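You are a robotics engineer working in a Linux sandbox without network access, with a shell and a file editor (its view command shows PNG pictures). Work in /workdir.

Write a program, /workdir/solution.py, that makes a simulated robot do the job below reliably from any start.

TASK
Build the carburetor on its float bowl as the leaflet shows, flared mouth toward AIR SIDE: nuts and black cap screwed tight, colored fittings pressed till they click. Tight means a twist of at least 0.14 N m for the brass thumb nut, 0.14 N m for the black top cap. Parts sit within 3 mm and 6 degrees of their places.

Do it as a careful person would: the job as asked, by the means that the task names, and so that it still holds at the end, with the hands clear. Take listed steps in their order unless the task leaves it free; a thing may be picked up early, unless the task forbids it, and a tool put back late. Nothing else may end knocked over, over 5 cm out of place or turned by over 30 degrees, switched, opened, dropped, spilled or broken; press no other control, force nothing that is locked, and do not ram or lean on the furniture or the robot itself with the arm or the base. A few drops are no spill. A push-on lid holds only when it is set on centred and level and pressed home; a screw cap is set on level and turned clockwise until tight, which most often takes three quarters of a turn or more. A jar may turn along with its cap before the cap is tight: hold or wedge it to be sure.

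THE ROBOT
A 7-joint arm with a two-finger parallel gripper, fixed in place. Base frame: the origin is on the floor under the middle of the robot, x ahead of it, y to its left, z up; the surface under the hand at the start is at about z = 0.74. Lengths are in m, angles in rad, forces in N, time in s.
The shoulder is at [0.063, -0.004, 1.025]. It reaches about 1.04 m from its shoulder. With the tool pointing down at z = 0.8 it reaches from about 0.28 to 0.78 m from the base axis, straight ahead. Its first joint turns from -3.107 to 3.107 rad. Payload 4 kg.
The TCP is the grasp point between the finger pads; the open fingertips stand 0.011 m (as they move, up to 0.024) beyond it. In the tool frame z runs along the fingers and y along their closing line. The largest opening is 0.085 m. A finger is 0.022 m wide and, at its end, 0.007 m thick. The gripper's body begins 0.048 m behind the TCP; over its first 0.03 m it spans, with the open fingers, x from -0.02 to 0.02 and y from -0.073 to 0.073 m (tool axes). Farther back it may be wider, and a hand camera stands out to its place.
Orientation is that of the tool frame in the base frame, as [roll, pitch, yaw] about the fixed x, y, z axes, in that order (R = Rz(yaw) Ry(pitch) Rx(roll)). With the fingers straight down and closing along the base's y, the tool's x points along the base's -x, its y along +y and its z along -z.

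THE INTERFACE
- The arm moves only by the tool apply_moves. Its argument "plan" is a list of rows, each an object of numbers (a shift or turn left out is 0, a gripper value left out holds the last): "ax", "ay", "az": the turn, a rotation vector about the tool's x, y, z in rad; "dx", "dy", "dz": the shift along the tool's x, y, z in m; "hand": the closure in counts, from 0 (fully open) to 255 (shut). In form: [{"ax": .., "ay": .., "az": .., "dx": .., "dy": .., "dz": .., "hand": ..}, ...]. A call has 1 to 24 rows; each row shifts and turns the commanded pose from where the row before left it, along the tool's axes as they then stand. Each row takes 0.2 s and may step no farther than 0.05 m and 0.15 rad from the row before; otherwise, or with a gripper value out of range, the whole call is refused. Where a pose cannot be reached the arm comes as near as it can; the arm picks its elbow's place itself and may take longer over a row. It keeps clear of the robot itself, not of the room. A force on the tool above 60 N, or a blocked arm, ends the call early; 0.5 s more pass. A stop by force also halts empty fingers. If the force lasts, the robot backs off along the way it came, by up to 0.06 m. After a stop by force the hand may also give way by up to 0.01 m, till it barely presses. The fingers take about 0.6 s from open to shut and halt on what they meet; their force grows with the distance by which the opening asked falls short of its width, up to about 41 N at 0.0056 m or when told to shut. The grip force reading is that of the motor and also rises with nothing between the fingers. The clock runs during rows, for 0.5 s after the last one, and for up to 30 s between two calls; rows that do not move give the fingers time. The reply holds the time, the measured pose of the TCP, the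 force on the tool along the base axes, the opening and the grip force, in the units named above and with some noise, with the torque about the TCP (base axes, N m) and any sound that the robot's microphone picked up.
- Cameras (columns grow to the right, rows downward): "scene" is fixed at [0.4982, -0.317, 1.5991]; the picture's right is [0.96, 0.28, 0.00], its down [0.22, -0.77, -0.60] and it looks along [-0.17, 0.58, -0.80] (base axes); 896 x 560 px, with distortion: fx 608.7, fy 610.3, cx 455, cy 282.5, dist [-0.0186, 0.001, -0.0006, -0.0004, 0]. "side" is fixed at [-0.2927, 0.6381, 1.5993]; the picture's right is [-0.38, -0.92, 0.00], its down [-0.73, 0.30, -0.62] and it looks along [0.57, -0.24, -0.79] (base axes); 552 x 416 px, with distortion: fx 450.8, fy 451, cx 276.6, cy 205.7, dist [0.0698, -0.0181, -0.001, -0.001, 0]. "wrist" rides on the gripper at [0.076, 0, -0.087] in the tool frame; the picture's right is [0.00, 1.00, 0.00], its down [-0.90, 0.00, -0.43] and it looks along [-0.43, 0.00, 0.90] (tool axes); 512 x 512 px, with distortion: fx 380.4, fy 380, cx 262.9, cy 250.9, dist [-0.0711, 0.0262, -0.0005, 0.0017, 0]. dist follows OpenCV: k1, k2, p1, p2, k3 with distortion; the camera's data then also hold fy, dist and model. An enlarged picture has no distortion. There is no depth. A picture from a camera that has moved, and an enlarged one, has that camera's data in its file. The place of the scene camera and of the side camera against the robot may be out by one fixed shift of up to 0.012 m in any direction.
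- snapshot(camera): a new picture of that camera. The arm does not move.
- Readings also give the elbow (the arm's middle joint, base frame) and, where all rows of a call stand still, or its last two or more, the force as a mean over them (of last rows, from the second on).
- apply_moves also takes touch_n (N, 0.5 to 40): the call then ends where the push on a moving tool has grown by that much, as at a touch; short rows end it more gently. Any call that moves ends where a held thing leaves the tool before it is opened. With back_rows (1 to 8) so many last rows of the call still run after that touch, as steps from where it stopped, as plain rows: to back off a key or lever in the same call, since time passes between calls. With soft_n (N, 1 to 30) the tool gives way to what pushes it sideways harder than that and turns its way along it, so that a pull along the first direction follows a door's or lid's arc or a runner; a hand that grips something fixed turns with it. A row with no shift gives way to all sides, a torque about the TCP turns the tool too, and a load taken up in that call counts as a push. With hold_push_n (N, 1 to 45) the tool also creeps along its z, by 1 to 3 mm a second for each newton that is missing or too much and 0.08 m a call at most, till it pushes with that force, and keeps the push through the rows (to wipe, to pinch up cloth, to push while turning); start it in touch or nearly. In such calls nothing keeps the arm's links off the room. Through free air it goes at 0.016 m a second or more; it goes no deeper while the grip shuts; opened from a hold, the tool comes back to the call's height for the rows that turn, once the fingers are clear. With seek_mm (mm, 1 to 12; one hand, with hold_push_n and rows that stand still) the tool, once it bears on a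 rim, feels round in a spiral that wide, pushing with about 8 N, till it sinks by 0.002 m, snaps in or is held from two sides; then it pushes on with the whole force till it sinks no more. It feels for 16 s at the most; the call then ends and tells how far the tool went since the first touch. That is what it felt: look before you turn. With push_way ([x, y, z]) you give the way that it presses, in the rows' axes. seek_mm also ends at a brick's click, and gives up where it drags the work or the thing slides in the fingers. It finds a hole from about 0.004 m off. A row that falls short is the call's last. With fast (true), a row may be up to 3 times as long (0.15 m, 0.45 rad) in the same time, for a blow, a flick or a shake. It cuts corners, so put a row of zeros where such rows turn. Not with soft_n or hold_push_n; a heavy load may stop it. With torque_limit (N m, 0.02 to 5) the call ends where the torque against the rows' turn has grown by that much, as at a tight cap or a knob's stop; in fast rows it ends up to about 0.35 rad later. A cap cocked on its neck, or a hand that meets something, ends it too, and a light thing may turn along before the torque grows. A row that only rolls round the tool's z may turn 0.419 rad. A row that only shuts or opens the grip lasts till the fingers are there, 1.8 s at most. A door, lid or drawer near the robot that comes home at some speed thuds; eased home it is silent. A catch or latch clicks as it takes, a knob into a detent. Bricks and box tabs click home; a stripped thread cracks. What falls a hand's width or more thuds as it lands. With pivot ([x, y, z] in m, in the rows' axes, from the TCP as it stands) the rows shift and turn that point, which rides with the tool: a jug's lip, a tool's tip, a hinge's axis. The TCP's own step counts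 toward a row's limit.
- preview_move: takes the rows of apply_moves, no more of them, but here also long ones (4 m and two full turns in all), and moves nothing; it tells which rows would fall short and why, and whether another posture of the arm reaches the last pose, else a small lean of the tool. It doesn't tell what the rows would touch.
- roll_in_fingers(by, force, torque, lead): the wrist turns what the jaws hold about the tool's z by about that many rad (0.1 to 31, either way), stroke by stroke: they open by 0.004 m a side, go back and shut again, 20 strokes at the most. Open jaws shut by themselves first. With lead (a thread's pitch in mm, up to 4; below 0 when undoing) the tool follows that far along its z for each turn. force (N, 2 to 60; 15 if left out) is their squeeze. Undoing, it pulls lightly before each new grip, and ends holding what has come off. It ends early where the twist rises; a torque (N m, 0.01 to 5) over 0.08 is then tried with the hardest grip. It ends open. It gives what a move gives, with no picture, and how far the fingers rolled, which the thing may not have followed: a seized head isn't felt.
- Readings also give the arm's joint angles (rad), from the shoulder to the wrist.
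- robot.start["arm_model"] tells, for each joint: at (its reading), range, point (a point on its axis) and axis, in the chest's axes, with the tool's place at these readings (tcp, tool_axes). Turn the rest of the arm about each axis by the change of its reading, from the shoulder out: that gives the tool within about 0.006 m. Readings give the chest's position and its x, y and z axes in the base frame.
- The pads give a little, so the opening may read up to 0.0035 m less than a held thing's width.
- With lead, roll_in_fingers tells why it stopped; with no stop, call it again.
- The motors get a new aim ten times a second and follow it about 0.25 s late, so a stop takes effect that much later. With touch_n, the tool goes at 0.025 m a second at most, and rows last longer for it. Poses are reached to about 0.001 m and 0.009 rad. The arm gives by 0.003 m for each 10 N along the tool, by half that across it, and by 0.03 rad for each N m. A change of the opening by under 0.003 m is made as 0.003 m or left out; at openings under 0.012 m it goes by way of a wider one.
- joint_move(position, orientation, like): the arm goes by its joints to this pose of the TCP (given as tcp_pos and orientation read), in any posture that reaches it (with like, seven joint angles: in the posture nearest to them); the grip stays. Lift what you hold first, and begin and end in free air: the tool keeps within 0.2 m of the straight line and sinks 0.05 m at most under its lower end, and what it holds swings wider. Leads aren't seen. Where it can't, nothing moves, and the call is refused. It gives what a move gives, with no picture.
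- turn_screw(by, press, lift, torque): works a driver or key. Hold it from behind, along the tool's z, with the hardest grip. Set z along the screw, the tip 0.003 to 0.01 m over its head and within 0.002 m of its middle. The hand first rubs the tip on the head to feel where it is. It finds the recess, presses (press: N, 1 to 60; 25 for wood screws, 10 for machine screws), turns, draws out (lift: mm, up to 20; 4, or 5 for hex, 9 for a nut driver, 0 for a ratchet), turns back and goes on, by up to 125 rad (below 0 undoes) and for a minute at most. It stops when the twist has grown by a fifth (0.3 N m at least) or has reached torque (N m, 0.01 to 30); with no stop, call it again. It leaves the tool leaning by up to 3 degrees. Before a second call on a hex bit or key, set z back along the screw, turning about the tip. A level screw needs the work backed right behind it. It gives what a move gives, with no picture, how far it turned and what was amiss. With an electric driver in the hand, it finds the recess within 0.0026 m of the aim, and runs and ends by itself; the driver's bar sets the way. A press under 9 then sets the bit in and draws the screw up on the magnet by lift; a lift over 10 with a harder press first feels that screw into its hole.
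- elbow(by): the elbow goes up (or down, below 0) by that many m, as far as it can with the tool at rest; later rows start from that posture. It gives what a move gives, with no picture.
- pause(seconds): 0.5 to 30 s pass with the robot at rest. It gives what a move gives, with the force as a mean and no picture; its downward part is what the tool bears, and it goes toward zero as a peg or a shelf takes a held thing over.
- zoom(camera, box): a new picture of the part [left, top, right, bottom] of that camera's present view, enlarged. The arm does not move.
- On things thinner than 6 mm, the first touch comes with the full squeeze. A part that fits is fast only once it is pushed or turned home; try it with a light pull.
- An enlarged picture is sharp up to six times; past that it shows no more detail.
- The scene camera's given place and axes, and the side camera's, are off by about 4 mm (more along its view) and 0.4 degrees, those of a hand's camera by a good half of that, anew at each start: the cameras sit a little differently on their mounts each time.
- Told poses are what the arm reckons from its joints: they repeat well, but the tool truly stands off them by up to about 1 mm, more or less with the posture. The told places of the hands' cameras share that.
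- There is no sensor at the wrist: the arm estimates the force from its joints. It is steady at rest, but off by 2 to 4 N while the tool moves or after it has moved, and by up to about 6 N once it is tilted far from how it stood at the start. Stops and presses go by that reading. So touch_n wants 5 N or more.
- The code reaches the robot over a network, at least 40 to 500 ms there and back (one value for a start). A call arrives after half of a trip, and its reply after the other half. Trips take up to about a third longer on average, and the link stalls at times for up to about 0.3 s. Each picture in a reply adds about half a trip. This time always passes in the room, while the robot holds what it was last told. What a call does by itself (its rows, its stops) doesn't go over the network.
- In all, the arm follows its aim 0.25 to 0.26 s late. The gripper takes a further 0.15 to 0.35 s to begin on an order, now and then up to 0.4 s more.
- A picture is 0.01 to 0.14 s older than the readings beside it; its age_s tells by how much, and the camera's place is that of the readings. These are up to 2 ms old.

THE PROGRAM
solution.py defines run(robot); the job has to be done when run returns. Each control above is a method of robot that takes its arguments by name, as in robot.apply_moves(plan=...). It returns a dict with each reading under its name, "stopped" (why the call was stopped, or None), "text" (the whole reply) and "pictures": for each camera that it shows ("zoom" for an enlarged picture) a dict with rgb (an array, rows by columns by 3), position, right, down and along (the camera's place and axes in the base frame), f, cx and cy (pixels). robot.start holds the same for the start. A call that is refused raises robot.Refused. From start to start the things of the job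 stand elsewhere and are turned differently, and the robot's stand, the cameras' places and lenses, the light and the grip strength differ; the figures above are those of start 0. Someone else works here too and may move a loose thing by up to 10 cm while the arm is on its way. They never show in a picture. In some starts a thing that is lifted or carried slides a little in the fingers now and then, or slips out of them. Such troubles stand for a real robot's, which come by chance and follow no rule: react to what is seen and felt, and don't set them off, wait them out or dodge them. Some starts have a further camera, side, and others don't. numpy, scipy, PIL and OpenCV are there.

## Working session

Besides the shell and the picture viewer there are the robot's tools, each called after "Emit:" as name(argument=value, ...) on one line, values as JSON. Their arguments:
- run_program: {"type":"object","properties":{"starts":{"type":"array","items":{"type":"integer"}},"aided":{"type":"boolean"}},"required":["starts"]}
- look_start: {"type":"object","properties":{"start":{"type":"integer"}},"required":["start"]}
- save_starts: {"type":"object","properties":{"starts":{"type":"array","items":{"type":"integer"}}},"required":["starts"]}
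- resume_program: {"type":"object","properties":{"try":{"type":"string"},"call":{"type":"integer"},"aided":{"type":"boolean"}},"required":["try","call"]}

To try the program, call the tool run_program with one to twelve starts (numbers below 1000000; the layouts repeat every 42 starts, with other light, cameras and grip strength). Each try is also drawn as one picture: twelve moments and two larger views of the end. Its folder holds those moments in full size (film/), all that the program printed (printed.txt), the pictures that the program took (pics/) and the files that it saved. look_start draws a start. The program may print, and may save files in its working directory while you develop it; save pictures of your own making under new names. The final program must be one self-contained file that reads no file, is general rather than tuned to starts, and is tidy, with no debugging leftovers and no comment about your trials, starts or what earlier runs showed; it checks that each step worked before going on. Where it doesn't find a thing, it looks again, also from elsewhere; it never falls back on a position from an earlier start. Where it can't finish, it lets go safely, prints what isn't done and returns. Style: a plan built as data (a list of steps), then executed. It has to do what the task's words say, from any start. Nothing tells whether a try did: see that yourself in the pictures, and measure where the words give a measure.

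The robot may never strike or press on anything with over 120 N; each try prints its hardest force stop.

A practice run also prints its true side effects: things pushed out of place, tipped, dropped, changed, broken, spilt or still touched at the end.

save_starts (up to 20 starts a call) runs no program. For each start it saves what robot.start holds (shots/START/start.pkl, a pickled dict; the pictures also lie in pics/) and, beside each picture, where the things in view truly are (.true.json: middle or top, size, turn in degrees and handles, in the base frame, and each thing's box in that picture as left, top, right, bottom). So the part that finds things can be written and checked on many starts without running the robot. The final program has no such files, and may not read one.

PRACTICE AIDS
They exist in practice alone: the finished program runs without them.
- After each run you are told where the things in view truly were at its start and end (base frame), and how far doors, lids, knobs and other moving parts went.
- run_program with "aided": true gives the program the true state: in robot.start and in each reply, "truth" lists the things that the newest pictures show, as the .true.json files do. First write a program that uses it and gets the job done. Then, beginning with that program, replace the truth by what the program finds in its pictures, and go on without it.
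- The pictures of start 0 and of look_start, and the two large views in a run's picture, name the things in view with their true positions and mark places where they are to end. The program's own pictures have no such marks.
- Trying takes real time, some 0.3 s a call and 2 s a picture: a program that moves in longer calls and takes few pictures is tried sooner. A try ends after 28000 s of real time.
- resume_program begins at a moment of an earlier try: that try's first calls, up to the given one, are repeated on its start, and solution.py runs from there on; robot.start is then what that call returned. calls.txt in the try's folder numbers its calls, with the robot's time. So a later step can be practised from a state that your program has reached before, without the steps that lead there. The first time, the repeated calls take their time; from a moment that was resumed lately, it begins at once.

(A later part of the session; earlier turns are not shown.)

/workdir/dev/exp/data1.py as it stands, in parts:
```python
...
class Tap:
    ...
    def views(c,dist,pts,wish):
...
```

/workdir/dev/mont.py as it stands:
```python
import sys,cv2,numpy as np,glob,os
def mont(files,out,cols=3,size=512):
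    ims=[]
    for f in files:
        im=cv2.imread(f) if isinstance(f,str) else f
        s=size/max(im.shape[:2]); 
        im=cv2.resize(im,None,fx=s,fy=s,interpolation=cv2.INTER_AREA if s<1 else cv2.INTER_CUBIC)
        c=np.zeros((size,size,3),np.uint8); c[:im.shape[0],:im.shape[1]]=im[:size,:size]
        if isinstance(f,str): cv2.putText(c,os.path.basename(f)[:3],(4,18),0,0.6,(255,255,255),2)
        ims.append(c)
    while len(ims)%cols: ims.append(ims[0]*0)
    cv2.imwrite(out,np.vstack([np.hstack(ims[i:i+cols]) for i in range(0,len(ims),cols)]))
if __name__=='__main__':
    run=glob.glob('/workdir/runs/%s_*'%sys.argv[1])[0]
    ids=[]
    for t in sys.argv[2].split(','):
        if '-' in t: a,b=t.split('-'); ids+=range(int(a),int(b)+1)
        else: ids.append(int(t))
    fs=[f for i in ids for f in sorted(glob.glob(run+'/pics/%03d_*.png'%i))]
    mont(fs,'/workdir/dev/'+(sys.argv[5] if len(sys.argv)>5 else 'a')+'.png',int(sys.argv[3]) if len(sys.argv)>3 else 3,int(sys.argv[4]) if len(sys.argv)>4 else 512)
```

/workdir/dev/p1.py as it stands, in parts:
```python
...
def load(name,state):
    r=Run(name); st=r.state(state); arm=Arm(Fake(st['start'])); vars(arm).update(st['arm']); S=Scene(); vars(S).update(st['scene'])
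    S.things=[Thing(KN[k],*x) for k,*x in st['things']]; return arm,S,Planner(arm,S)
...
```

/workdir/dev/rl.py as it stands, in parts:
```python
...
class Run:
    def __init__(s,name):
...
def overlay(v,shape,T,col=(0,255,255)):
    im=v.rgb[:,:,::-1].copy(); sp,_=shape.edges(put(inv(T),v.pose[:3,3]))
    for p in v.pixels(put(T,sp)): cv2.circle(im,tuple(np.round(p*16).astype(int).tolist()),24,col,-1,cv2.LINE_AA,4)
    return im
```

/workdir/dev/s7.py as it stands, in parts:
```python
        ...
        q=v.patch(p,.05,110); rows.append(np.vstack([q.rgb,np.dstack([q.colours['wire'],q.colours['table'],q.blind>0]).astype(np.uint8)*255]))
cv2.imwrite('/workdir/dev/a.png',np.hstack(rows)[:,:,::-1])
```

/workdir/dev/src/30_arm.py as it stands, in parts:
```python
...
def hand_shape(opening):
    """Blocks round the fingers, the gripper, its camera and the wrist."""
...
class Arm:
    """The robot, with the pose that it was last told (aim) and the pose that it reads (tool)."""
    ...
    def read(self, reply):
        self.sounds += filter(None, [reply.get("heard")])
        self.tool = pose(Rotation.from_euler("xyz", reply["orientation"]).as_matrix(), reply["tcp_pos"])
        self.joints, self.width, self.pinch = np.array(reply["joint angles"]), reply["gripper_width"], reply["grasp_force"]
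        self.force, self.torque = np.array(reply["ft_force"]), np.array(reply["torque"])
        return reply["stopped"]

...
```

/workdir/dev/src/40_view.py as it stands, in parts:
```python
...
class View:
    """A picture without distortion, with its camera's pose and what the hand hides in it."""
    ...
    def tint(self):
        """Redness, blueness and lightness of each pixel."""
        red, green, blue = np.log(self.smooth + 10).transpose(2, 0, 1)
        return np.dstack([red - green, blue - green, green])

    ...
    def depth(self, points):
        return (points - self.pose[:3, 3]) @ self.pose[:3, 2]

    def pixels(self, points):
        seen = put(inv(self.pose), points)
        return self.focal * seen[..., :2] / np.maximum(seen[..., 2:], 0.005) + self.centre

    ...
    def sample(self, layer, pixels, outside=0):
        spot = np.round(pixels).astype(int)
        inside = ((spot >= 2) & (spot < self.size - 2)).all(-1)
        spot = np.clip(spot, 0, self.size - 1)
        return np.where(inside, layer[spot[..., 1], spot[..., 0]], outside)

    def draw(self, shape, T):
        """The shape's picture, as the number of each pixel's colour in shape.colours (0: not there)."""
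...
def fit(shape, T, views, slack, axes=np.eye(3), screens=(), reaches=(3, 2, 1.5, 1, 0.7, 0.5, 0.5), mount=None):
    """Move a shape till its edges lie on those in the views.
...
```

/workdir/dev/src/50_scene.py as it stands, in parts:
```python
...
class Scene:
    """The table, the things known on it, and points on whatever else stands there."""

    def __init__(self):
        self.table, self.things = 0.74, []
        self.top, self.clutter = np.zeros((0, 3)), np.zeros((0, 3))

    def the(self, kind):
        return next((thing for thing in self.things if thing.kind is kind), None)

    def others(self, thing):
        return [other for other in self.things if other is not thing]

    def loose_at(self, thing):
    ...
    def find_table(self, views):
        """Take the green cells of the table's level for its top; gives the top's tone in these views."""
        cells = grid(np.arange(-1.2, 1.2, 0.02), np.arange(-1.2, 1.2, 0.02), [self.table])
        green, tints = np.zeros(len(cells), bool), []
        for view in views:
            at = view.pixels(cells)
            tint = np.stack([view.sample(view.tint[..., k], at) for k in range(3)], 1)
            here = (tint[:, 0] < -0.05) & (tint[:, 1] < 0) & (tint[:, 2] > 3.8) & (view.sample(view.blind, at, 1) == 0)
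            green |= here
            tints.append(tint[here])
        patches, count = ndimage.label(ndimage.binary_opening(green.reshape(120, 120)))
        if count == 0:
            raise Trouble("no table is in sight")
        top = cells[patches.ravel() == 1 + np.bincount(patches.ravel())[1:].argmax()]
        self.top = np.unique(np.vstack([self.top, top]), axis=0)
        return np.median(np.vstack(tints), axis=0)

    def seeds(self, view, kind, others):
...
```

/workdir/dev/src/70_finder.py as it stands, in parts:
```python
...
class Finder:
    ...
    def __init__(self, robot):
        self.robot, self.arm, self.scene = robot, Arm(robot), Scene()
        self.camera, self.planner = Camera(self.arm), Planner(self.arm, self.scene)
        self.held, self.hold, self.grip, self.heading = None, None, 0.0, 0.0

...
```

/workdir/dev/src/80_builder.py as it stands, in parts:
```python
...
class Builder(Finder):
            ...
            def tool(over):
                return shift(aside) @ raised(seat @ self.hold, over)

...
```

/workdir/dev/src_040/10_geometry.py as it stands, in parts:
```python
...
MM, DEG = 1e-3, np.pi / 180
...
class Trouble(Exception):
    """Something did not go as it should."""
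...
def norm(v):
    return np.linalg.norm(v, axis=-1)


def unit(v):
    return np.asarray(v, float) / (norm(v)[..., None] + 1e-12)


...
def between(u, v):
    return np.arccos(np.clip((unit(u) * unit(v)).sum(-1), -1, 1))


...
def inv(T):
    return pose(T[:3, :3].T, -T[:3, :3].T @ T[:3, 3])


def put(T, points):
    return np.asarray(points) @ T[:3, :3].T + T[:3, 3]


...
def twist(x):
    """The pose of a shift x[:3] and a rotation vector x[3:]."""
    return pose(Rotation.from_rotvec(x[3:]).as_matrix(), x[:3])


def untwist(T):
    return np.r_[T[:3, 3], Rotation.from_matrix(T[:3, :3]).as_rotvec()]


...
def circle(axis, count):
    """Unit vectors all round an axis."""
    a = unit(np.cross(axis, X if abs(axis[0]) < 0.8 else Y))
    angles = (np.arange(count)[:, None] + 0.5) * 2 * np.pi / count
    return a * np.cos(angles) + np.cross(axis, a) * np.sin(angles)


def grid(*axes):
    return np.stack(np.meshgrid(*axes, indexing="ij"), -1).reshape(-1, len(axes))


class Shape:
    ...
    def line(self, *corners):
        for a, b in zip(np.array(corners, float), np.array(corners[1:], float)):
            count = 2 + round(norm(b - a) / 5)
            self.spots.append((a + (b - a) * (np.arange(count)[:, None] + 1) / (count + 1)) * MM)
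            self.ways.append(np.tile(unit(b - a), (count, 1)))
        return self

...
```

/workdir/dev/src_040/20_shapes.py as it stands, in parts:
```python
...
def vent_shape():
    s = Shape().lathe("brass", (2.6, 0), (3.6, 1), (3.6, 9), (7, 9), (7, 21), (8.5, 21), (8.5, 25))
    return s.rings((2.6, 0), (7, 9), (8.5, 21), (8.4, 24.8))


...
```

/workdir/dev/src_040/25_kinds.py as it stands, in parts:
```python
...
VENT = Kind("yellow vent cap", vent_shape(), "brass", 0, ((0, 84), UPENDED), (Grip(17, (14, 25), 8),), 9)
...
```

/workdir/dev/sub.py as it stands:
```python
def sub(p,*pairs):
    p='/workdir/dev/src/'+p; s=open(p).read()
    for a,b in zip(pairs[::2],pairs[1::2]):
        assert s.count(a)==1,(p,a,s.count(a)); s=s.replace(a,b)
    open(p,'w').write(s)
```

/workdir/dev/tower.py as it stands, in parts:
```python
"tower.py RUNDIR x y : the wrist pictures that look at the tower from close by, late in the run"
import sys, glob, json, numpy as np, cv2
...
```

Emit:
save_starts(starts=[30,31,32,33,34,35,36,37,38,39,40,41,72,73,74,75,76,77,78,79])

```text
shots/30: start.pkl, pics/000_scene.true.json, pics/000_wrist.true.json, pics/000_side.true.json
shots/31: start.pkl, pics/000_scene.true.json, pics/000_wrist.true.json, pics/000_side.true.json
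shots/32: start.pkl, pics/000_scene.true.json, pics/000_wrist.true.json, pics/000_side.true.json
shots/33: start.pkl, pics/000_scene.true.json, pics/000_wrist.true.json, pics/000_side.true.json
shots/34: start.pkl, pics/000_scene.true.json, pics/000_wrist.true.json, pics/000_side.true.json
shots/35: start.pkl, pics/000_scene.true.json, pics/000_wrist.true.json, pics/000_side.true.json
shots/36: start.pkl, pics/000_scene.true.json, pics/000_wrist.true.json, pics/000_side.true.json
shots/37: start.pkl, pics/000_scene.true.json, pics/000_wrist.true.json, pics/000_side.true.json
shots/38: start.pkl, pics/000_scene.true.json, pics/000_wrist.true.json, pics/000_side.true.json
shots/39: start.pkl, pics/000_scene.true.json, pics/000_wrist.true.json, pics/000_side.true.json
shots/40: start.pkl, pics/000_scene.true.json, pics/000_wrist.true.json, pics/000_side.true.json
shots/41: start.pkl, pics/000_scene.true.json, pics/000_wrist.true.json, pics/000_side.true.json
shots/72: start.pkl, pics/000_scene.true.json, pics/000_wrist.true.json, pics/000_side.true.json
shots/73: start.pkl, pics/000_scene.true.json, pics/000_wrist.true.json, pics/000_side.true.json
shots/74: start.pkl, pics/000_scene.true.json, pics/000_wrist.true.json, pics/000_side.true.json
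shots/75: start.pkl, pics/000_scene.true.json, pics/000_wrist.true.json, pics/000_side.true.json
shots/76: start.pkl, pics/000_scene.true.json, pics/000_wrist.true.json, pics/000_side.true.json
shots/77: start.pkl, pics/000_scene.true.json, pics/000_wrist.true.json, pics/000_side.true.json
shots/78: start.pkl, pics/000_scene.true.json, pics/000_wrist.true.json, pics/000_side.true.json
shots/79: start.pkl, pics/000_scene.true.json, pics/000_wrist.true.json, pics/000_side.true.json
```

```bash
cd /workdir; cat > dev/tb.py <<'EOF'
import sys; sys.path.insert(0,'dev')
from rl import *
from mont import mont
ims=[]
for f in sorted(glob.glob('shots/*/start.pkl'),key=lambda f:int(f.split('/')[1]))[int(sys.argv[1]):int(sys.argv[2])]:
    s=pickle.load(open(f,'rb')); im=np.zeros((150,150,3),np.uint8); px=lambda p:(int(round(75-p[1]*50)),int(round(90-p[0]*50)))
    for ch,name in ((1,'scene'),(2,'side')):
        if name not in s['pictures']: continue
        S=Scene(np.array(s['tcp_pos'])) if Scene.__init__.__code__.co_argcount>1 else Scene()
        try: S.find_table([View(s['pictures'][name])])
        except Trouble: print(f,name,'none')
        for p in S.top: im[px(p)[1],px(p)[0],ch]=200
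    cv2.circle(im,px((0,0)),2,(255,255,255),-1); cv2.circle(im,px(s['tcp_pos']),2,(255,80,0),-1)
    cv2.putText(im,f.split('/')[1],(2,145),0,.4,(255,255,255),1); ims.append(im)
mont(ims,'dev/a.png',10,150)
EOF
python3 dev/tb.py 0 50
```

```text
Traceback (most recent call last):
  File "/workdir/dev/tb.py", line 12, in <module>
    for p in S.top: im[px(p)[1],px(p)[0],ch]=200
                    ~~^^^^^^^^^^^^^^^^^^^^^^
IndexError: index 150 is out of bounds for axis 0 with size 150
```

View /workdir/dev/a.png

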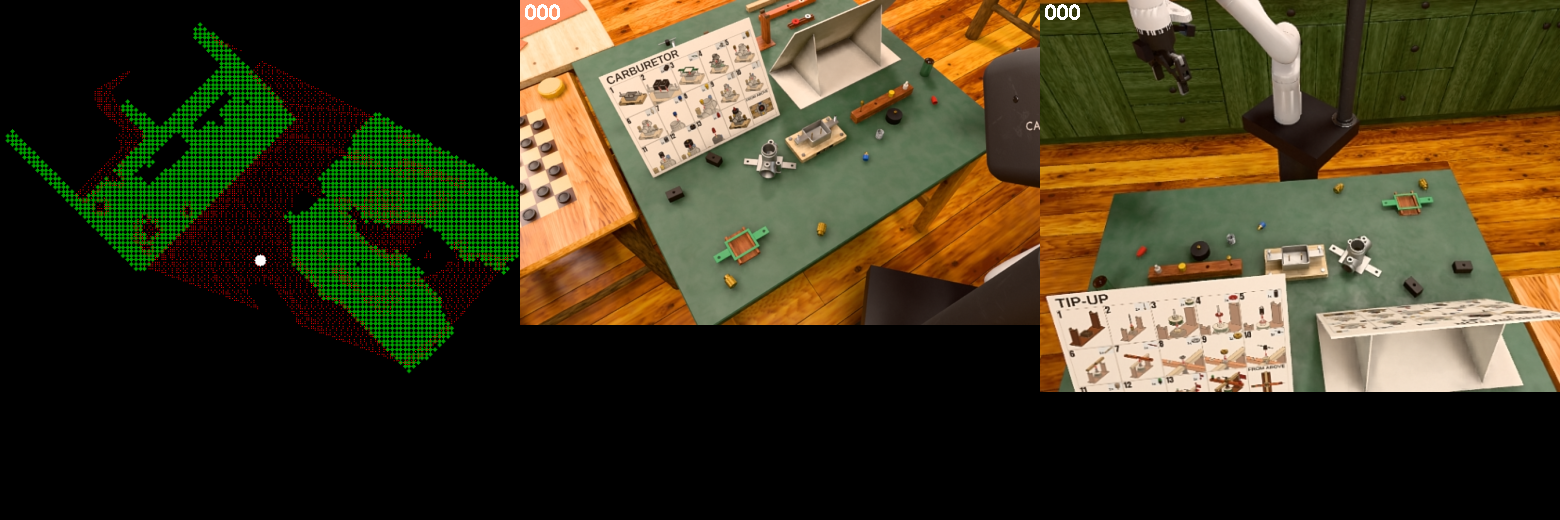

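```bash
cd /workdir; sed -i 's/90-p\[0\]\*50/80-p[0]*50/' dev/tb.py; python3 dev/tb.py 0 50
```

```text
(no output)
```

View /workdir/dev/a.png

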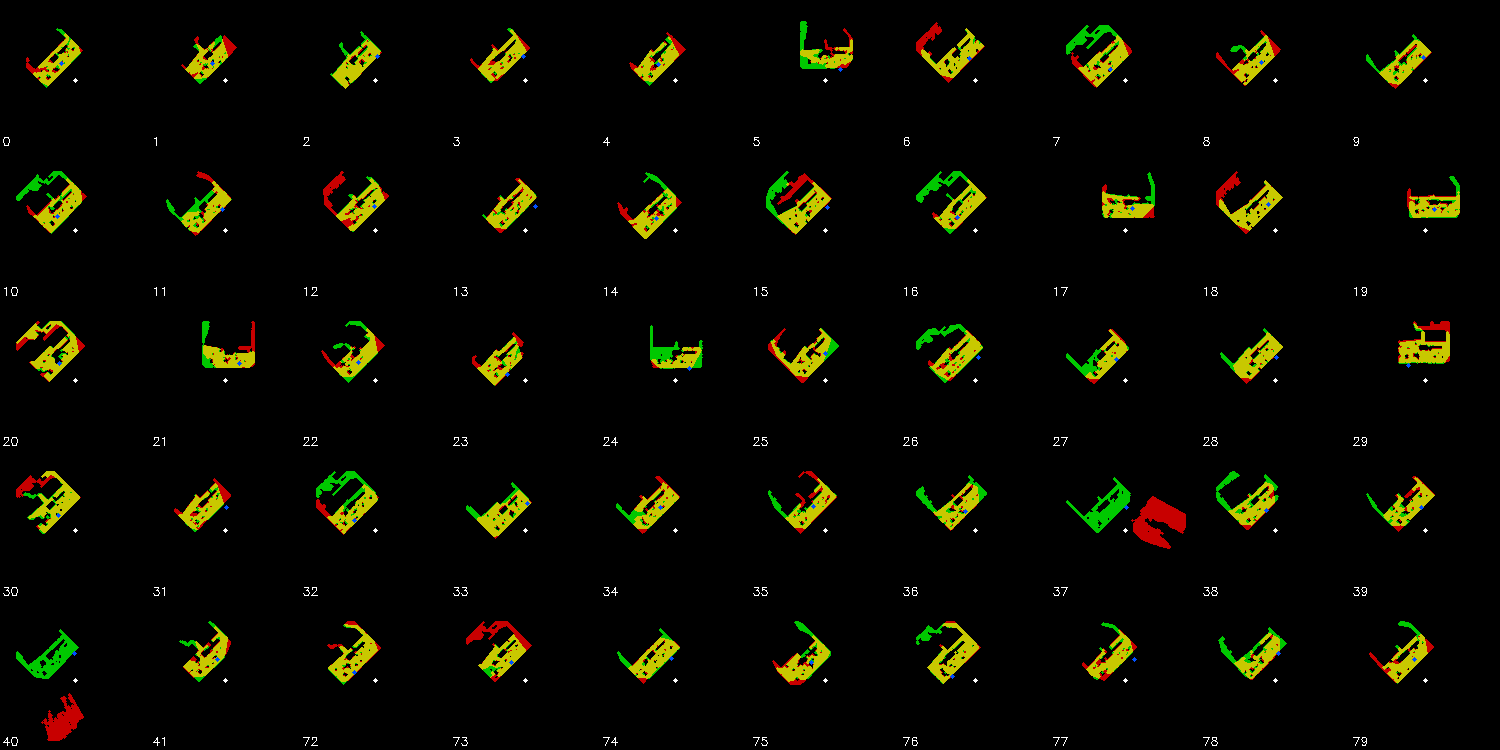

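```bash
cd /workdir; python3 - <<'EOF'
import sys; sys.path.insert(0,'dev')
from rl import *
cells=grid(np.arange(-1.2,1.2,.02),np.arange(-1.2,1.2,.02),[.74]); T=[];O=[]
for f in sorted(glob.glob('shots/*/start.pkl'),key=lambda f:int(f.split('/')[1])):
    s=pickle.load(open(f,'rb'))
    for name in ('scene','side'):
        v=View(s['pictures'][name]); at=v.pixels(cells); t=np.stack([v.sample(v.tint[...,k],at) for k in range(3)],1)
        g=(t[:,0]<-.05)&(t[:,1]<0)&(t[:,2]>3.8)&(v.sample(v.blind,at,1)==0)
        P=ndimage.label(ndimage.binary_opening(g.reshape(120,120)))[0].ravel()
        w=np.bincount(P,np.exp(-(norm((cells-s['tcp_pos'])[:,:2])/.3)**2))[1:]; k=w.argmax()
        T.append(np.r_[np.percentile(t[P==k+1][:,1],(1,50)),np.median(t[P==k+1][:,0])])
        for j in range(len(w)):
            if j!=k and (P==j+1).sum()>150: print(f.split('/')[1],name,'table w %.0f'%w[k],T[-1],'other n',(P==j+1).sum(),'w %.0f'%w[j],np.percentile(t[P==j+1][:,1],(50,99)),np.median(t[P==j+1][:,0]).round(2))
T=np.array(T); print(T.min(0),T.max(0))
EOF
```

```text
0 scene table w 363 [-0.35 -0.14 -0.2 ] other n 259 w 0 [-0.13 -0.1 ] -0.16
1 scene table w 375 [-0.64 -0.16 -0.25] other n 295 w 0 [-0.14 -0.09] -0.23
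2 scene table w 233 [-0.48 -0.21 -0.19] other n 164 w 0 [-0.19 -0.16] -0.17
2 side table w 220 [-0.37 -0.21 -0.18] other n 555 w 0 [-1.02 -0.63] -0.12
2 side table w 220 [-0.37 -0.21 -0.18] other n 271 w 1 [-0.89 -0.62] -0.13
2 side table w 220 [-0.37 -0.21 -0.18] other n 418 w 10 [-0.96 -0.69] -0.11
2 side table w 220 [-0.37 -0.21 -0.18] other n 466 w 1 [-0.2  -0.16] -0.18
3 scene table w 205 [-0.38 -0.17 -0.14] other n 157 w 0 [-0.12 -0.09] -0.1
4 scene table w 371 [-0.56 -0.17 -0.19] other n 206 w 0 [-0.12 -0.09] -0.12
6 scene table w 315 [-0.48 -0.22 -0.24] other n 163 w 0 [-0.17 -0.1 ] -0.19
9 side table w 277 [-0.4  -0.21 -0.17] other n 242 w 0 [-0.88 -0.44] -0.12
9 side table w 277 [-0.4  -0.21 -0.17] other n 196 w 0 [-0.86 -0.59] -0.13
9 side table w 277 [-0.4  -0.21 -0.17] other n 192 w 4 [-1.01 -0.7 ] -0.11
9 side table w 277 [-0.4  -0.21 -0.17] other n 281 w 1 [-0.17 -0.12] -0.15
12 scene table w 323 [-0.28 -0.14 -0.3 ] other n 221 w 0 [-0.1  -0.05] -0.24
12 side table w 333 [-0.27 -0.15 -0.28] other n 156 w 1 [-0.13 -0.07] -0.27
13 side table w 154 [-0.49 -0.29 -0.19] other n 191 w 0 [-0.23 -0.18] -0.15
14 scene table w 368 [-0.64 -0.23 -0.13] other n 159 w 0 [-0.22 -0.19] -0.12
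15 scene table w 195 [-0.36 -0.22 -0.2 ] other n 163 w 0 [-0.21 -0.19] -0.18
15 side table w 208 [-0.37 -0.16 -0.18] other n 196 w 0 [-1.09 -0.82] -0.1
15 side table w 208 [-0.37 -0.16 -0.18] other n 163 w 0 [-0.11 -0.07] -0.15
22 scene table w 376 [-0.64 -0.19 -0.22] other n 239 w 0 [-0.15 -0.11] -0.18
27 side table w 303 [-0.49 -0.23 -0.15] other n 209 w 0 [-0.2  -0.17] -0.15
28 side table w 227 [-0.37 -0.24 -0.17] other n 186 w 1 [-1.   -0.69] -0.1
28 side table w 227 [-0.37 -0.24 -0.17] other n 158 w 0 [-0.25 -0.22] -0.17
30 scene table w 350 [-0.47 -0.19 -0.24] other n 231 w 0 [-0.17 -0.12] -0.22
31 scene table w 139 [-0.47 -0.24 -0.2 ] other n 186 w 0 [-0.19 -0.17] -0.13
33 side table w 208 [-0.51 -0.27 -0.13] other n 357 w 0 [-1.2  -0.71] -0.08
33 side table w 208 [-0.51 -0.27 -0.13] other n 180 w 2 [-0.29 -0.27] -0.15
34 side table w 381 [-0.6  -0.19 -0.15] other n 234 w 1 [-0.18 -0.13] -0.13
35 side table w 382 [-0.79 -0.25 -0.18] other n 171 w 1 [-0.21 -0.18] -0.13
37 scene table w 236 [-0.46 -0.27 -0.15] other n 153 w 0 [-0.24 -0.21] -0.13
37 side table w 210 [-0.47 -0.25 -0.16] other n 1399 w 0 [-1.07 -0.75] -0.1
37 side table w 210 [-0.47 -0.25 -0.16] other n 364 w 1 [-1.07 -0.66] -0.12
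37 side table w 210 [-0.47 -0.25 -0.16] other n 1491 w 53 [-1.03 -0.74] -0.12
39 side table w 295 [-0.49 -0.22 -0.12] other n 167 w 0 [-0.2  -0.16] -0.09
40 side table w 189 [-0.54 -0.26 -0.12] other n 955 w 0 [-1.02 -0.74] -0.08
40 side table w 189 [-0.54 -0.26 -0.12] other n 232 w 0 [-1.11 -0.69] -0.1
40 side table w 189 [-0.54 -0.26 -0.12] other n 614 w 10 [-1.09 -0.71] -0.09
72 scene table w 283 [-0.57 -0.21 -0.16] other n 188 w 0 [-0.18 -0.13] -0.13
72 side table w 299 [-1.05 -0.2  -0.19] other n 156 w 0 [-0.18 -0.12] -0.18
73 scene table w 332 [-0.4  -0.21 -0.19] other n 153 w 0 [-0.16 -0.09] -0.19
74 side table w 233 [-0.37 -0.14 -0.23] other n 233 w 8 [-1.08 -0.62] -0.2
77 scene table w 142 [-0.42 -0.21 -0.1 ] other n 172 w 0 [-0.2  -0.17] -0.09
79 scene table w 354 [-0.4  -0.16 -0.15] other n 199 w 0 [-0.13 -0.1 ] -0.13
[-1.05 -0.32 -0.3 ] [-0.27 -0.13 -0.1 ]
```

```bash
cd /workdir; python3 - <<'EOF'
import sys; sys.path.insert(0,'dev')
from sub import sub
sub('50_scene.py',
'''    """The table, the things known on it, and points on whatever else stands there."""

    def __init__(self):
        self.table, self.things = 0.74, []
''','''    """The table, which lies at or near the given point, the things known on it, and points on whatever else stands there."""

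    def __init__(self, near):
        self.near, self.table, self.things = near, 0.74, []
''',
'''        """Take the green cells of the table's level for its top; gives the top's tone in these views."""
''','''        """Take the nearest green patch of the table's level for its top; gives the top's tone in these views."""
''',
'''        green, tints = np.zeros(len(cells), bool), []
        for view in views:
            at = view.pixels(cells)
            tint = np.stack([view.sample(view.tint[..., k], at) for k in range(3)], 1)
            here = (tint[:, 0] < -0.05) & (tint[:, 1] < 0) & (tint[:, 2] > 3.8) & (view.sample(view.blind, at, 1) == 0)
            green |= here
            tints.append(tint[here])
        patches, count = ndimage.label(ndimage.binary_opening(green.reshape(120, 120)))
        if count == 0:
            raise Trouble("no table is in sight")
        top = cells[patches.ravel() == 1 + np.bincount(patches.ravel())[1:].argmax()]
        self.top = np.unique(np.vstack([self.top, top]), axis=0)
        return np.median(np.vstack(tints), axis=0)
''','''        tints = np.array([[view.sample(view.tint[..., k] * (view.blind == 0), view.pixels(cells)) for view in views] for k in range(3)])
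        red, blue, light = tints
        green = (red < -0.04) & (-0.55 < blue) & (blue < 0) & (light > 3.8)
        patches = ndimage.label(ndimage.binary_opening(green.any(0).reshape(120, 120)))[0].ravel()
        if not patches.any():
            raise Trouble("no table is in sight")
        nearness = np.exp(-(norm((cells - self.near)[:, :2]) / 0.3) ** 2)
        top = patches == 1 + np.bincount(patches, nearness)[1:].argmax()
        self.top = np.unique(np.vstack([self.top, cells[top]]), axis=0)
        return np.median(tints[:, green & top], axis=1)
''')
sub('70_finder.py','''Arm(robot), Scene()''','''Arm(robot), Scene(robot.start["tcp_pos"])''')
EOF
python3 dev/tb.py 0 50; ls runs/044_start36/*.state | tail -8; grep -A12 "^== 8" runs/044_start36/log.txt | head -5; awk '/^== 8/{p=1} p' runs/044_start36/log.txt | grep "^#" | cut -c1-100
```

```text
runs/044_start36/step02.state
runs/044_start36/step03.state
runs/044_start36/step04.state
runs/044_start36/step05.state
runs/044_start36/step06.state
runs/044_start36/step07.state
runs/044_start36/step08.state
runs/044_start36/step09.state
== 8 yellow vent in the front boss call 775 cpu 116 wall 1345
  776 joint {} z=120.3 F=[ 0.7  0.8 -0.1] tz=0.080 w=0.0 g=34  
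  778 joint {} z=117.2 F=[0.5 0.6 1.6] tz=0.230 w=0.0 g=34  
# examine yellow vent cap [(0.88, 0.97, 1.0), (0.88, 0.97, 1.0)]
# grasp (17, -15, 16.5, 0, 0) 0
# examine yellow vent cap [(0.88, 0.97, 1.0), (0.88, 0.97, 1.0)]
# grasp (17, -15, 16.5, 0, 0) 0
# confirm 1.00 [ 0.1 -0.2 -0. ]
# confirm 0.90 [ 0.2 -0.2 -0. ]
# off [-0.1  0.4  0.7]
# hold 0.89 [-0.3  0.3 -0.3 -0.   0.5 -0. ]
#   err [ 0.7  0.5 -1.2] tilt 1/0 
# hold 0.95 [-0.1  0.1 -0.4 -0.2  0.3 -0. ]
#   err [ 0.9  0.8 -1. ] tilt 0/1 
# onto [ 0.1 -0.2 -0. ]
# hold 0.96 [-0.1  0.2 -0.5 -0.1  0.3 -0. ]
#   err [ 0.8  0.8 -1. ] tilt 0/1 
# onto [ 0.3 -0.  -0. ]
# over 0.95
# pressed [0.7 0.4 2.2] [0.2 0.4 2.7] []
# pressed [0.3 0.1 2.1] [0.1 0.7 7. ] []
# pressed [0.4 0.1 2. ] [-0.5  0.2 11.2] []
# pressed [0.5 0.3 1.8] [-0.3 -0.4 15.5] []
# pressed [ 0.2 -0.3  0.8] [-2.  -0.4 19.4] ['snap']
# check 0.98 [-0.   0.1  0.2 -0.3  0.3  0. ]
# truth yellow vent cap [ -0.3 -39.2] z [106, 131] tilt 0
```

View /workdir/dev/a.png

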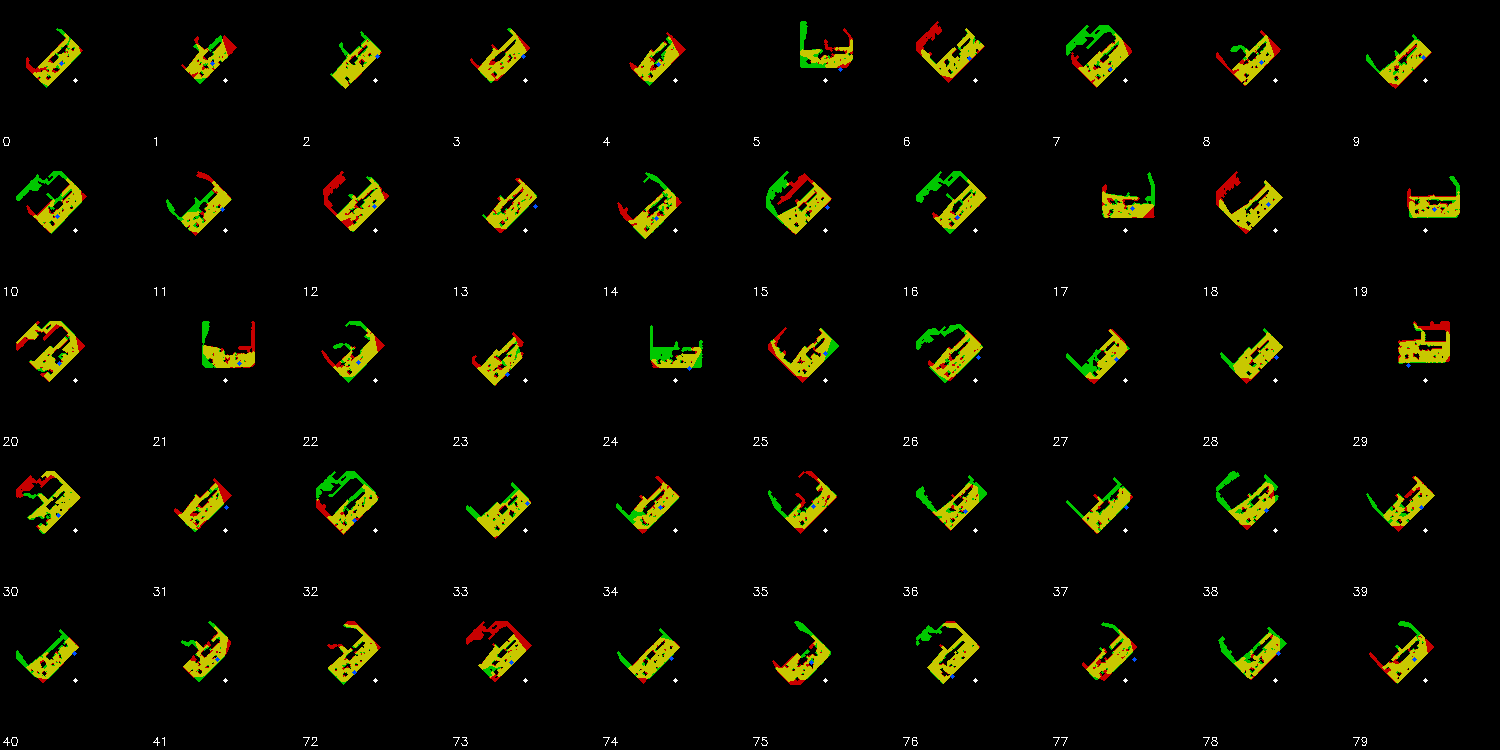

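```bash
cd /workdir; ls runs/044_start36/line*.state | sort -t e -k3 -n | tail -3; cat > dev/vt.py <<'EOF'
import sys; sys.path.insert(0,'dev')
from rl import *
from mont import mont
f=sorted(glob.glob('runs/044_start36/line*.state'),key=lambda f:int(re.findall(r'line(\d+)',f)[0]))[-1]
st=pickle.loads(zlib.decompress(open(f,'rb').read())); told,error,gripped=st['cam']['told'],st['cam']['error'],st['own']['gripped']
ims=[];im2=[]
for n in (854,858,860,865,870):
    p='runs/043_start36/pics/%d_zoom.'%n; j=json.load(open(p+'json')); j['rgb']=cv2.imread(p+'png')[:,:,::-1].copy(); v=View(j)
    v.pose=v.told@twist(error); v.tool=v.told@inv(told); v.blind|=v.draw(hand_shape(.017),v.tool)>0
    across=v.tool[:3,1]; down=unit(across[2]*across-Z); axes=np.c_[np.cross(across,down),across,down]; E=v.tool@inv(gripped)
    for side,out in ((.5,ims),(2,None),(4,im2)):
        T,met=fit(VENT.shape,E,[v],(0.6,0.5,2,side,1.2,.5),axes)
        print(n,side,'%.2f'%met,untwist(inv(v.tool)@T@gripped)/np.repeat((MM,DEG),3),'tip',put(inv(v.tool),T[:3,3])/MM)
        if out is not None:
            im=overlay(v,VENT.shape,T,(255,0,0)); c=v.pixels(put(T,VENT.shape.middle)); r=int(v.focal*.02/v.depth(T[:3,3]))
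            out.append(cv2.getRectSubPix(im,(2*r,2*r),tuple(c)))
mont(ims+im2,'dev/a.png',5,300)
EOF
python3 dev/vt.py
```

```text
runs/044_start36/line736.state
runs/044_start36/line760.state
runs/044_start36/line796.state
854 0.5 0.51 [ 0.02  0.12  0.21  0.11 -0.09  0.03] tip [-4.45  0.04 40.95]
854 2 0.53 [ 0.02  0.39  0.5   0.97 -0.16  0.25] tip [-4.51 -0.32 41.23]
854 4 0.57 [-0.03  0.47  0.45  1.16 -0.03  0.3 ] tip [-4.47 -0.38 41.19]
858 0.5 0.71 [ 0.34 -0.25 -1.08 -0.02 -0.67 -0.01] tip [-4.55 -0.24 39.62]
858 2 0.70 [ 0.15 -0.23 -0.89 -0.29 -0.35 -0.08] tip [-4.51 -0.02 39.84]
858 4 0.72 [ 0.26 -0.41 -1.16 -0.6  -0.49 -0.15] tip [-4.5   0.03 39.55]
860 0.5 0.77 [ 0.02 -0.4  -1.08 -0.09 -0.03 -0.02] tip [-4.41 -0.33 39.67]
860 2 0.76 [ 0.3  -0.16 -0.68  0.46 -0.57  0.12] tip [-4.52 -0.5  40.02]
860 4 0.79 [ 0.27  0.01 -0.61  0.86 -0.55  0.23] tip [-4.53 -0.62 40.09]
865 0.5 0.73 [ 0.39 -0.35 -1.17 -0.06 -0.76 -0.02] tip [-4.56 -0.3  39.52]
865 2 0.69 [ 0.41 -0.77 -1.23 -1.07 -0.74 -0.28] tip [-4.52  0.01 39.46]
865 4 0.67 [ 0.46 -0.96 -1.08 -1.62 -0.9  -0.43] tip [-4.58  0.23 39.58]
870 0.5 0.59 [ 0.17 -0.34  0.   -0.07 -0.51 -0.02] tip [-4.61 -0.29 40.71]
870 2 0.61 [ 0.11 -0.39 -0.04 -0.22 -0.5  -0.14] tip [-4.65 -0.22 40.67]
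870 4 0.61 [ 0.13 -0.39 -0.07 -0.19 -0.49 -0.13] tip [-4.63 -0.24 40.64]
```

View /workdir/dev/a.png

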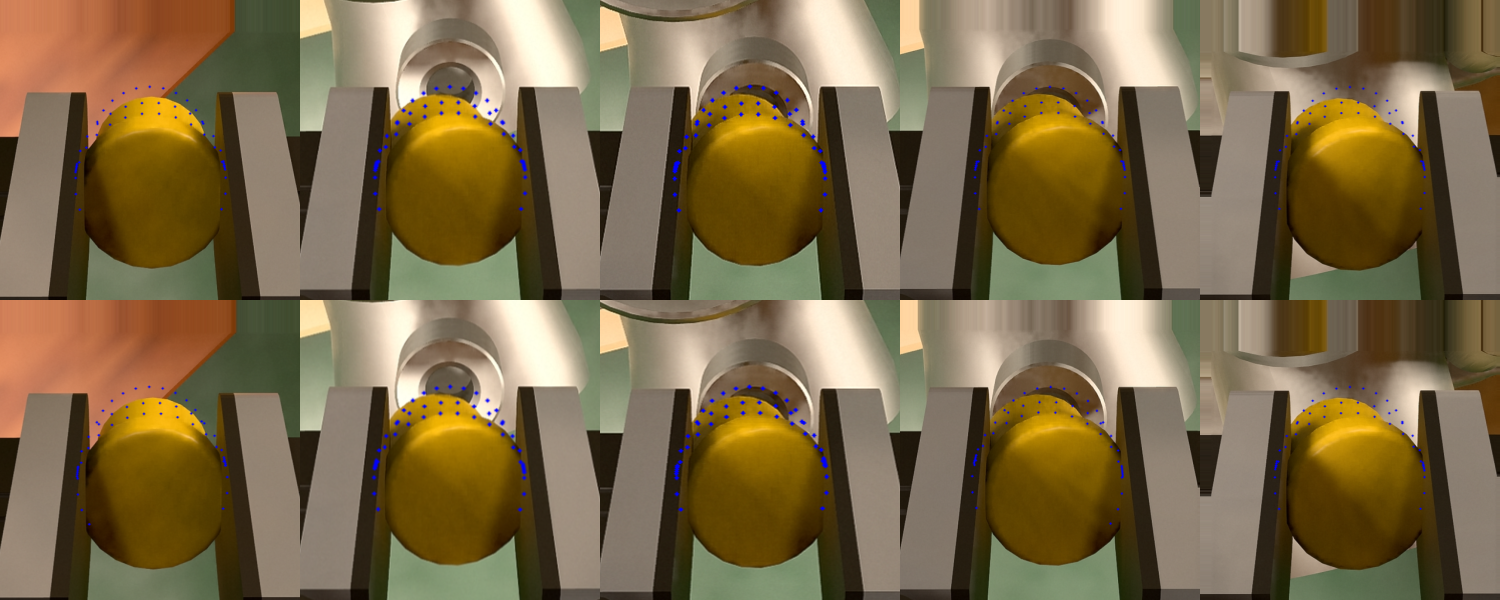

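```bash
cd /workdir; python3 - <<'EOF'
import sys; sys.path.insert(0,'dev')
from sub import sub
sub('20_shapes.py','(8.5, 21), (8.4, 24.8))','(8.5, 21), (8.3, 25))')
s=open('dev/vt.py').read()
s=s.replace("ims=[];im2=[]","""ims=[];im2=[]
def load(n):
    p='runs/043_start36/pics/%d_zoom.'%n; j=json.load(open(p+'json')); j['rgb']=cv2.imread(p+'png')[:,:,::-1].copy(); v=View(j)
    v.pose=v.told@twist(error); v.tool=v.told@inv(told); return v
s8=pickle.loads(zlib.decompress(open('runs/044_start36/step08.state','rb').read())); V=[t[1] for t in s8['things'] if t[0]==VENT.name][0]
V,met=fit(VENT.shape,V,[load(n) for n in (842,844,847,850)],(3,3,.4,1,1,0)); gripped=inv(V)@load(850).tool; print(met,between(gripped[:3,2],-Z)/DEG,gripped[:3,3]/MM)
""")
open('dev/vt.py','w').write(s)
EOF
python3 dev/vt.py
```

```text
0.9650209 14.856293683416986 [-5.41  0.07 39.25]
854 0.5 0.93 [-0.08  0.11  0.11 -0.01  0.08 -0.  ] tip [-4.86  0.22 39.44]
854 2 0.93 [-0.1   0.12  0.11  0.02  0.11  0.  ] tip [-4.86  0.22 39.44]
854 4 0.93 [-0.11  0.17  0.12  0.11  0.12  0.03] tip [-4.86  0.2  39.45]
858 0.5 0.82 [ 0.43 -0.09 -0.47  0.15 -0.86  0.04] tip [-4.99 -0.08 38.78]
858 2 0.81 [ 0.31  0.71 -0.39  2.18 -0.58  0.56] tip [-4.92 -0.73 38.85]
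858 4 0.99 [-0.06  2.49 -0.33  7.42 -0.02  1.91] tip [-4.83 -2.64 38.67]
860 0.5 0.83 [ 0.3  -0.06 -0.32  0.01 -0.54  0.  ] tip [-4.91  0.04 38.96]
860 2 0.82 [ 0.42  0.61 -0.41  1.84 -0.81  0.48] tip [-4.96 -0.58 38.82]
860 4 0.93 [ 0.3   1.88 -0.43  5.66 -0.68  1.48] tip [-4.95 -2.02 38.65]
865 0.5 0.80 [ 0.35  0.01 -0.31  0.11 -0.62  0.03] tip [-4.91  0.05 38.96]
865 2 0.79 [ 0.07  0.98 -0.4   2.51 -0.11  0.67] tip [-4.83 -0.69 38.88]
865 4 0.98 [-0.06  2.12 -0.38  6.11  0.01  1.63] tip [-4.83 -2.1  38.72]
870 0.5 0.78 [-0.11  0.09 -0.23  0.05 -0.03  0.01] tip [-4.96  0.16 39.09]
870 2 0.82 [-0.34  0.86 -0.15  2.31  0.32  1.47] tip [-4.94 -0.73 39.17]
870 4 0.89 [-0.23  1.68 -0.08  4.68 -0.21  3.07] tip [-5.12 -1.68 39.09]
```

View /workdir/dev/a.png

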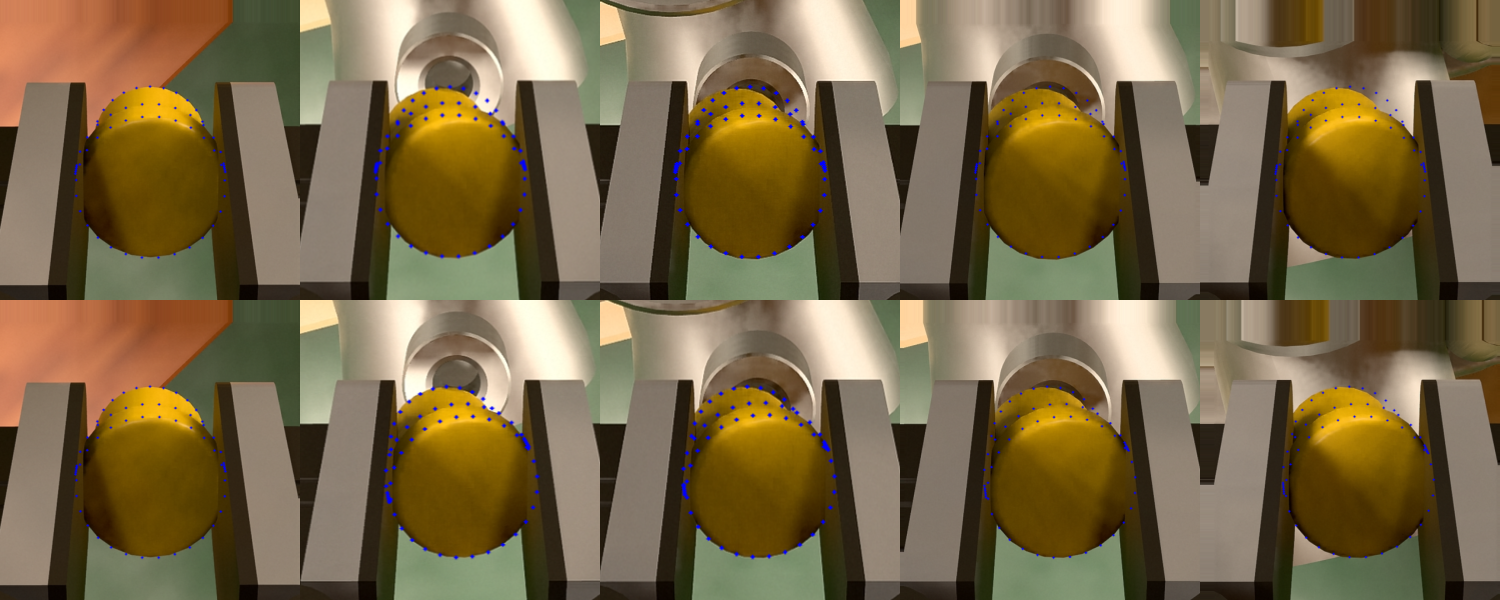

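```bash
cd /workdir; ls; ls dev dev/src; wc -l dev/src/*.py
```

```text
dev
pics
runs
shots
solution.py
start0
dev:
a.png
a1.py
b.png
b1.py
b2.py
base0.py
bowlfit.pkl
br.sh
c1.py
c2.py
colours.pkl
d1.py
d2.py
d3.py
d4.py
d5.py
dbg.py
dims.py
exp
final.py
final_v1.py
g1.py
g2.py
g3.py
g4.py
h1.py
h2.py
kin0.py
lib.py
mk.py
mont.py
o1.txt
o2.txt
ortho.py
ov.py
p1.py
p2.py
p3.py
rec_026_start10.pkl
rec_026_start11.pkl
rec_026_start13.pkl
rec_026_start14.pkl
rec_030_start12.pkl
rec_030_start15.pkl
rec_030_start16.pkl
rec_030_start17.pkl
rec_030_start18.pkl
rec_030_start19.pkl
rec_030_start20.pkl
rec_030_start21.pkl
rec_030_start22.pkl
rec_030_start26.pkl
rec_030_start27.pkl
rec_030_start7.pkl
rec_031_start23.pkl
rec_031_start24.pkl
rec_031_start25.pkl
rec_031_start28.pkl
rec_031_start29.pkl
rec_031_start46.pkl
rec_031_start55.pkl
rec_031_start56.pkl
rec_031_start61.pkl
rec_031_start63.pkl
rec_031_start64.pkl
rl.py
s1.py
s2.py
s3.py
s4.py
s5.py
s6.py
s7.py
sheet.py
sheet0.png
sheet1.png
sheet2.png
slips.py
src
src_026
src_040
sub.py
t1.py
t2.py
t3.py
t4.py
tb.py
tower.py
tri.py
truth.py
tw.py
tw2.py
v1.py
vis0.py
vt.py

dev/src:
10_geometry.py
20_shapes.py
25_kinds.py
30_arm.py
40_view.py
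50_scene.py
60_planner.py
70_finder.py
80_builder.py
  256 dev/src/10_geometry.py
  123 dev/src/20_shapes.py
  115 dev/src/25_kinds.py
  149 dev/src/30_arm.py
  193 dev/src/40_view.py
  225 dev/src/50_scene.py
  316 dev/src/60_planner.py
  265 dev/src/70_finder.py
  334 dev/src/80_builder.py
 1976 total
```

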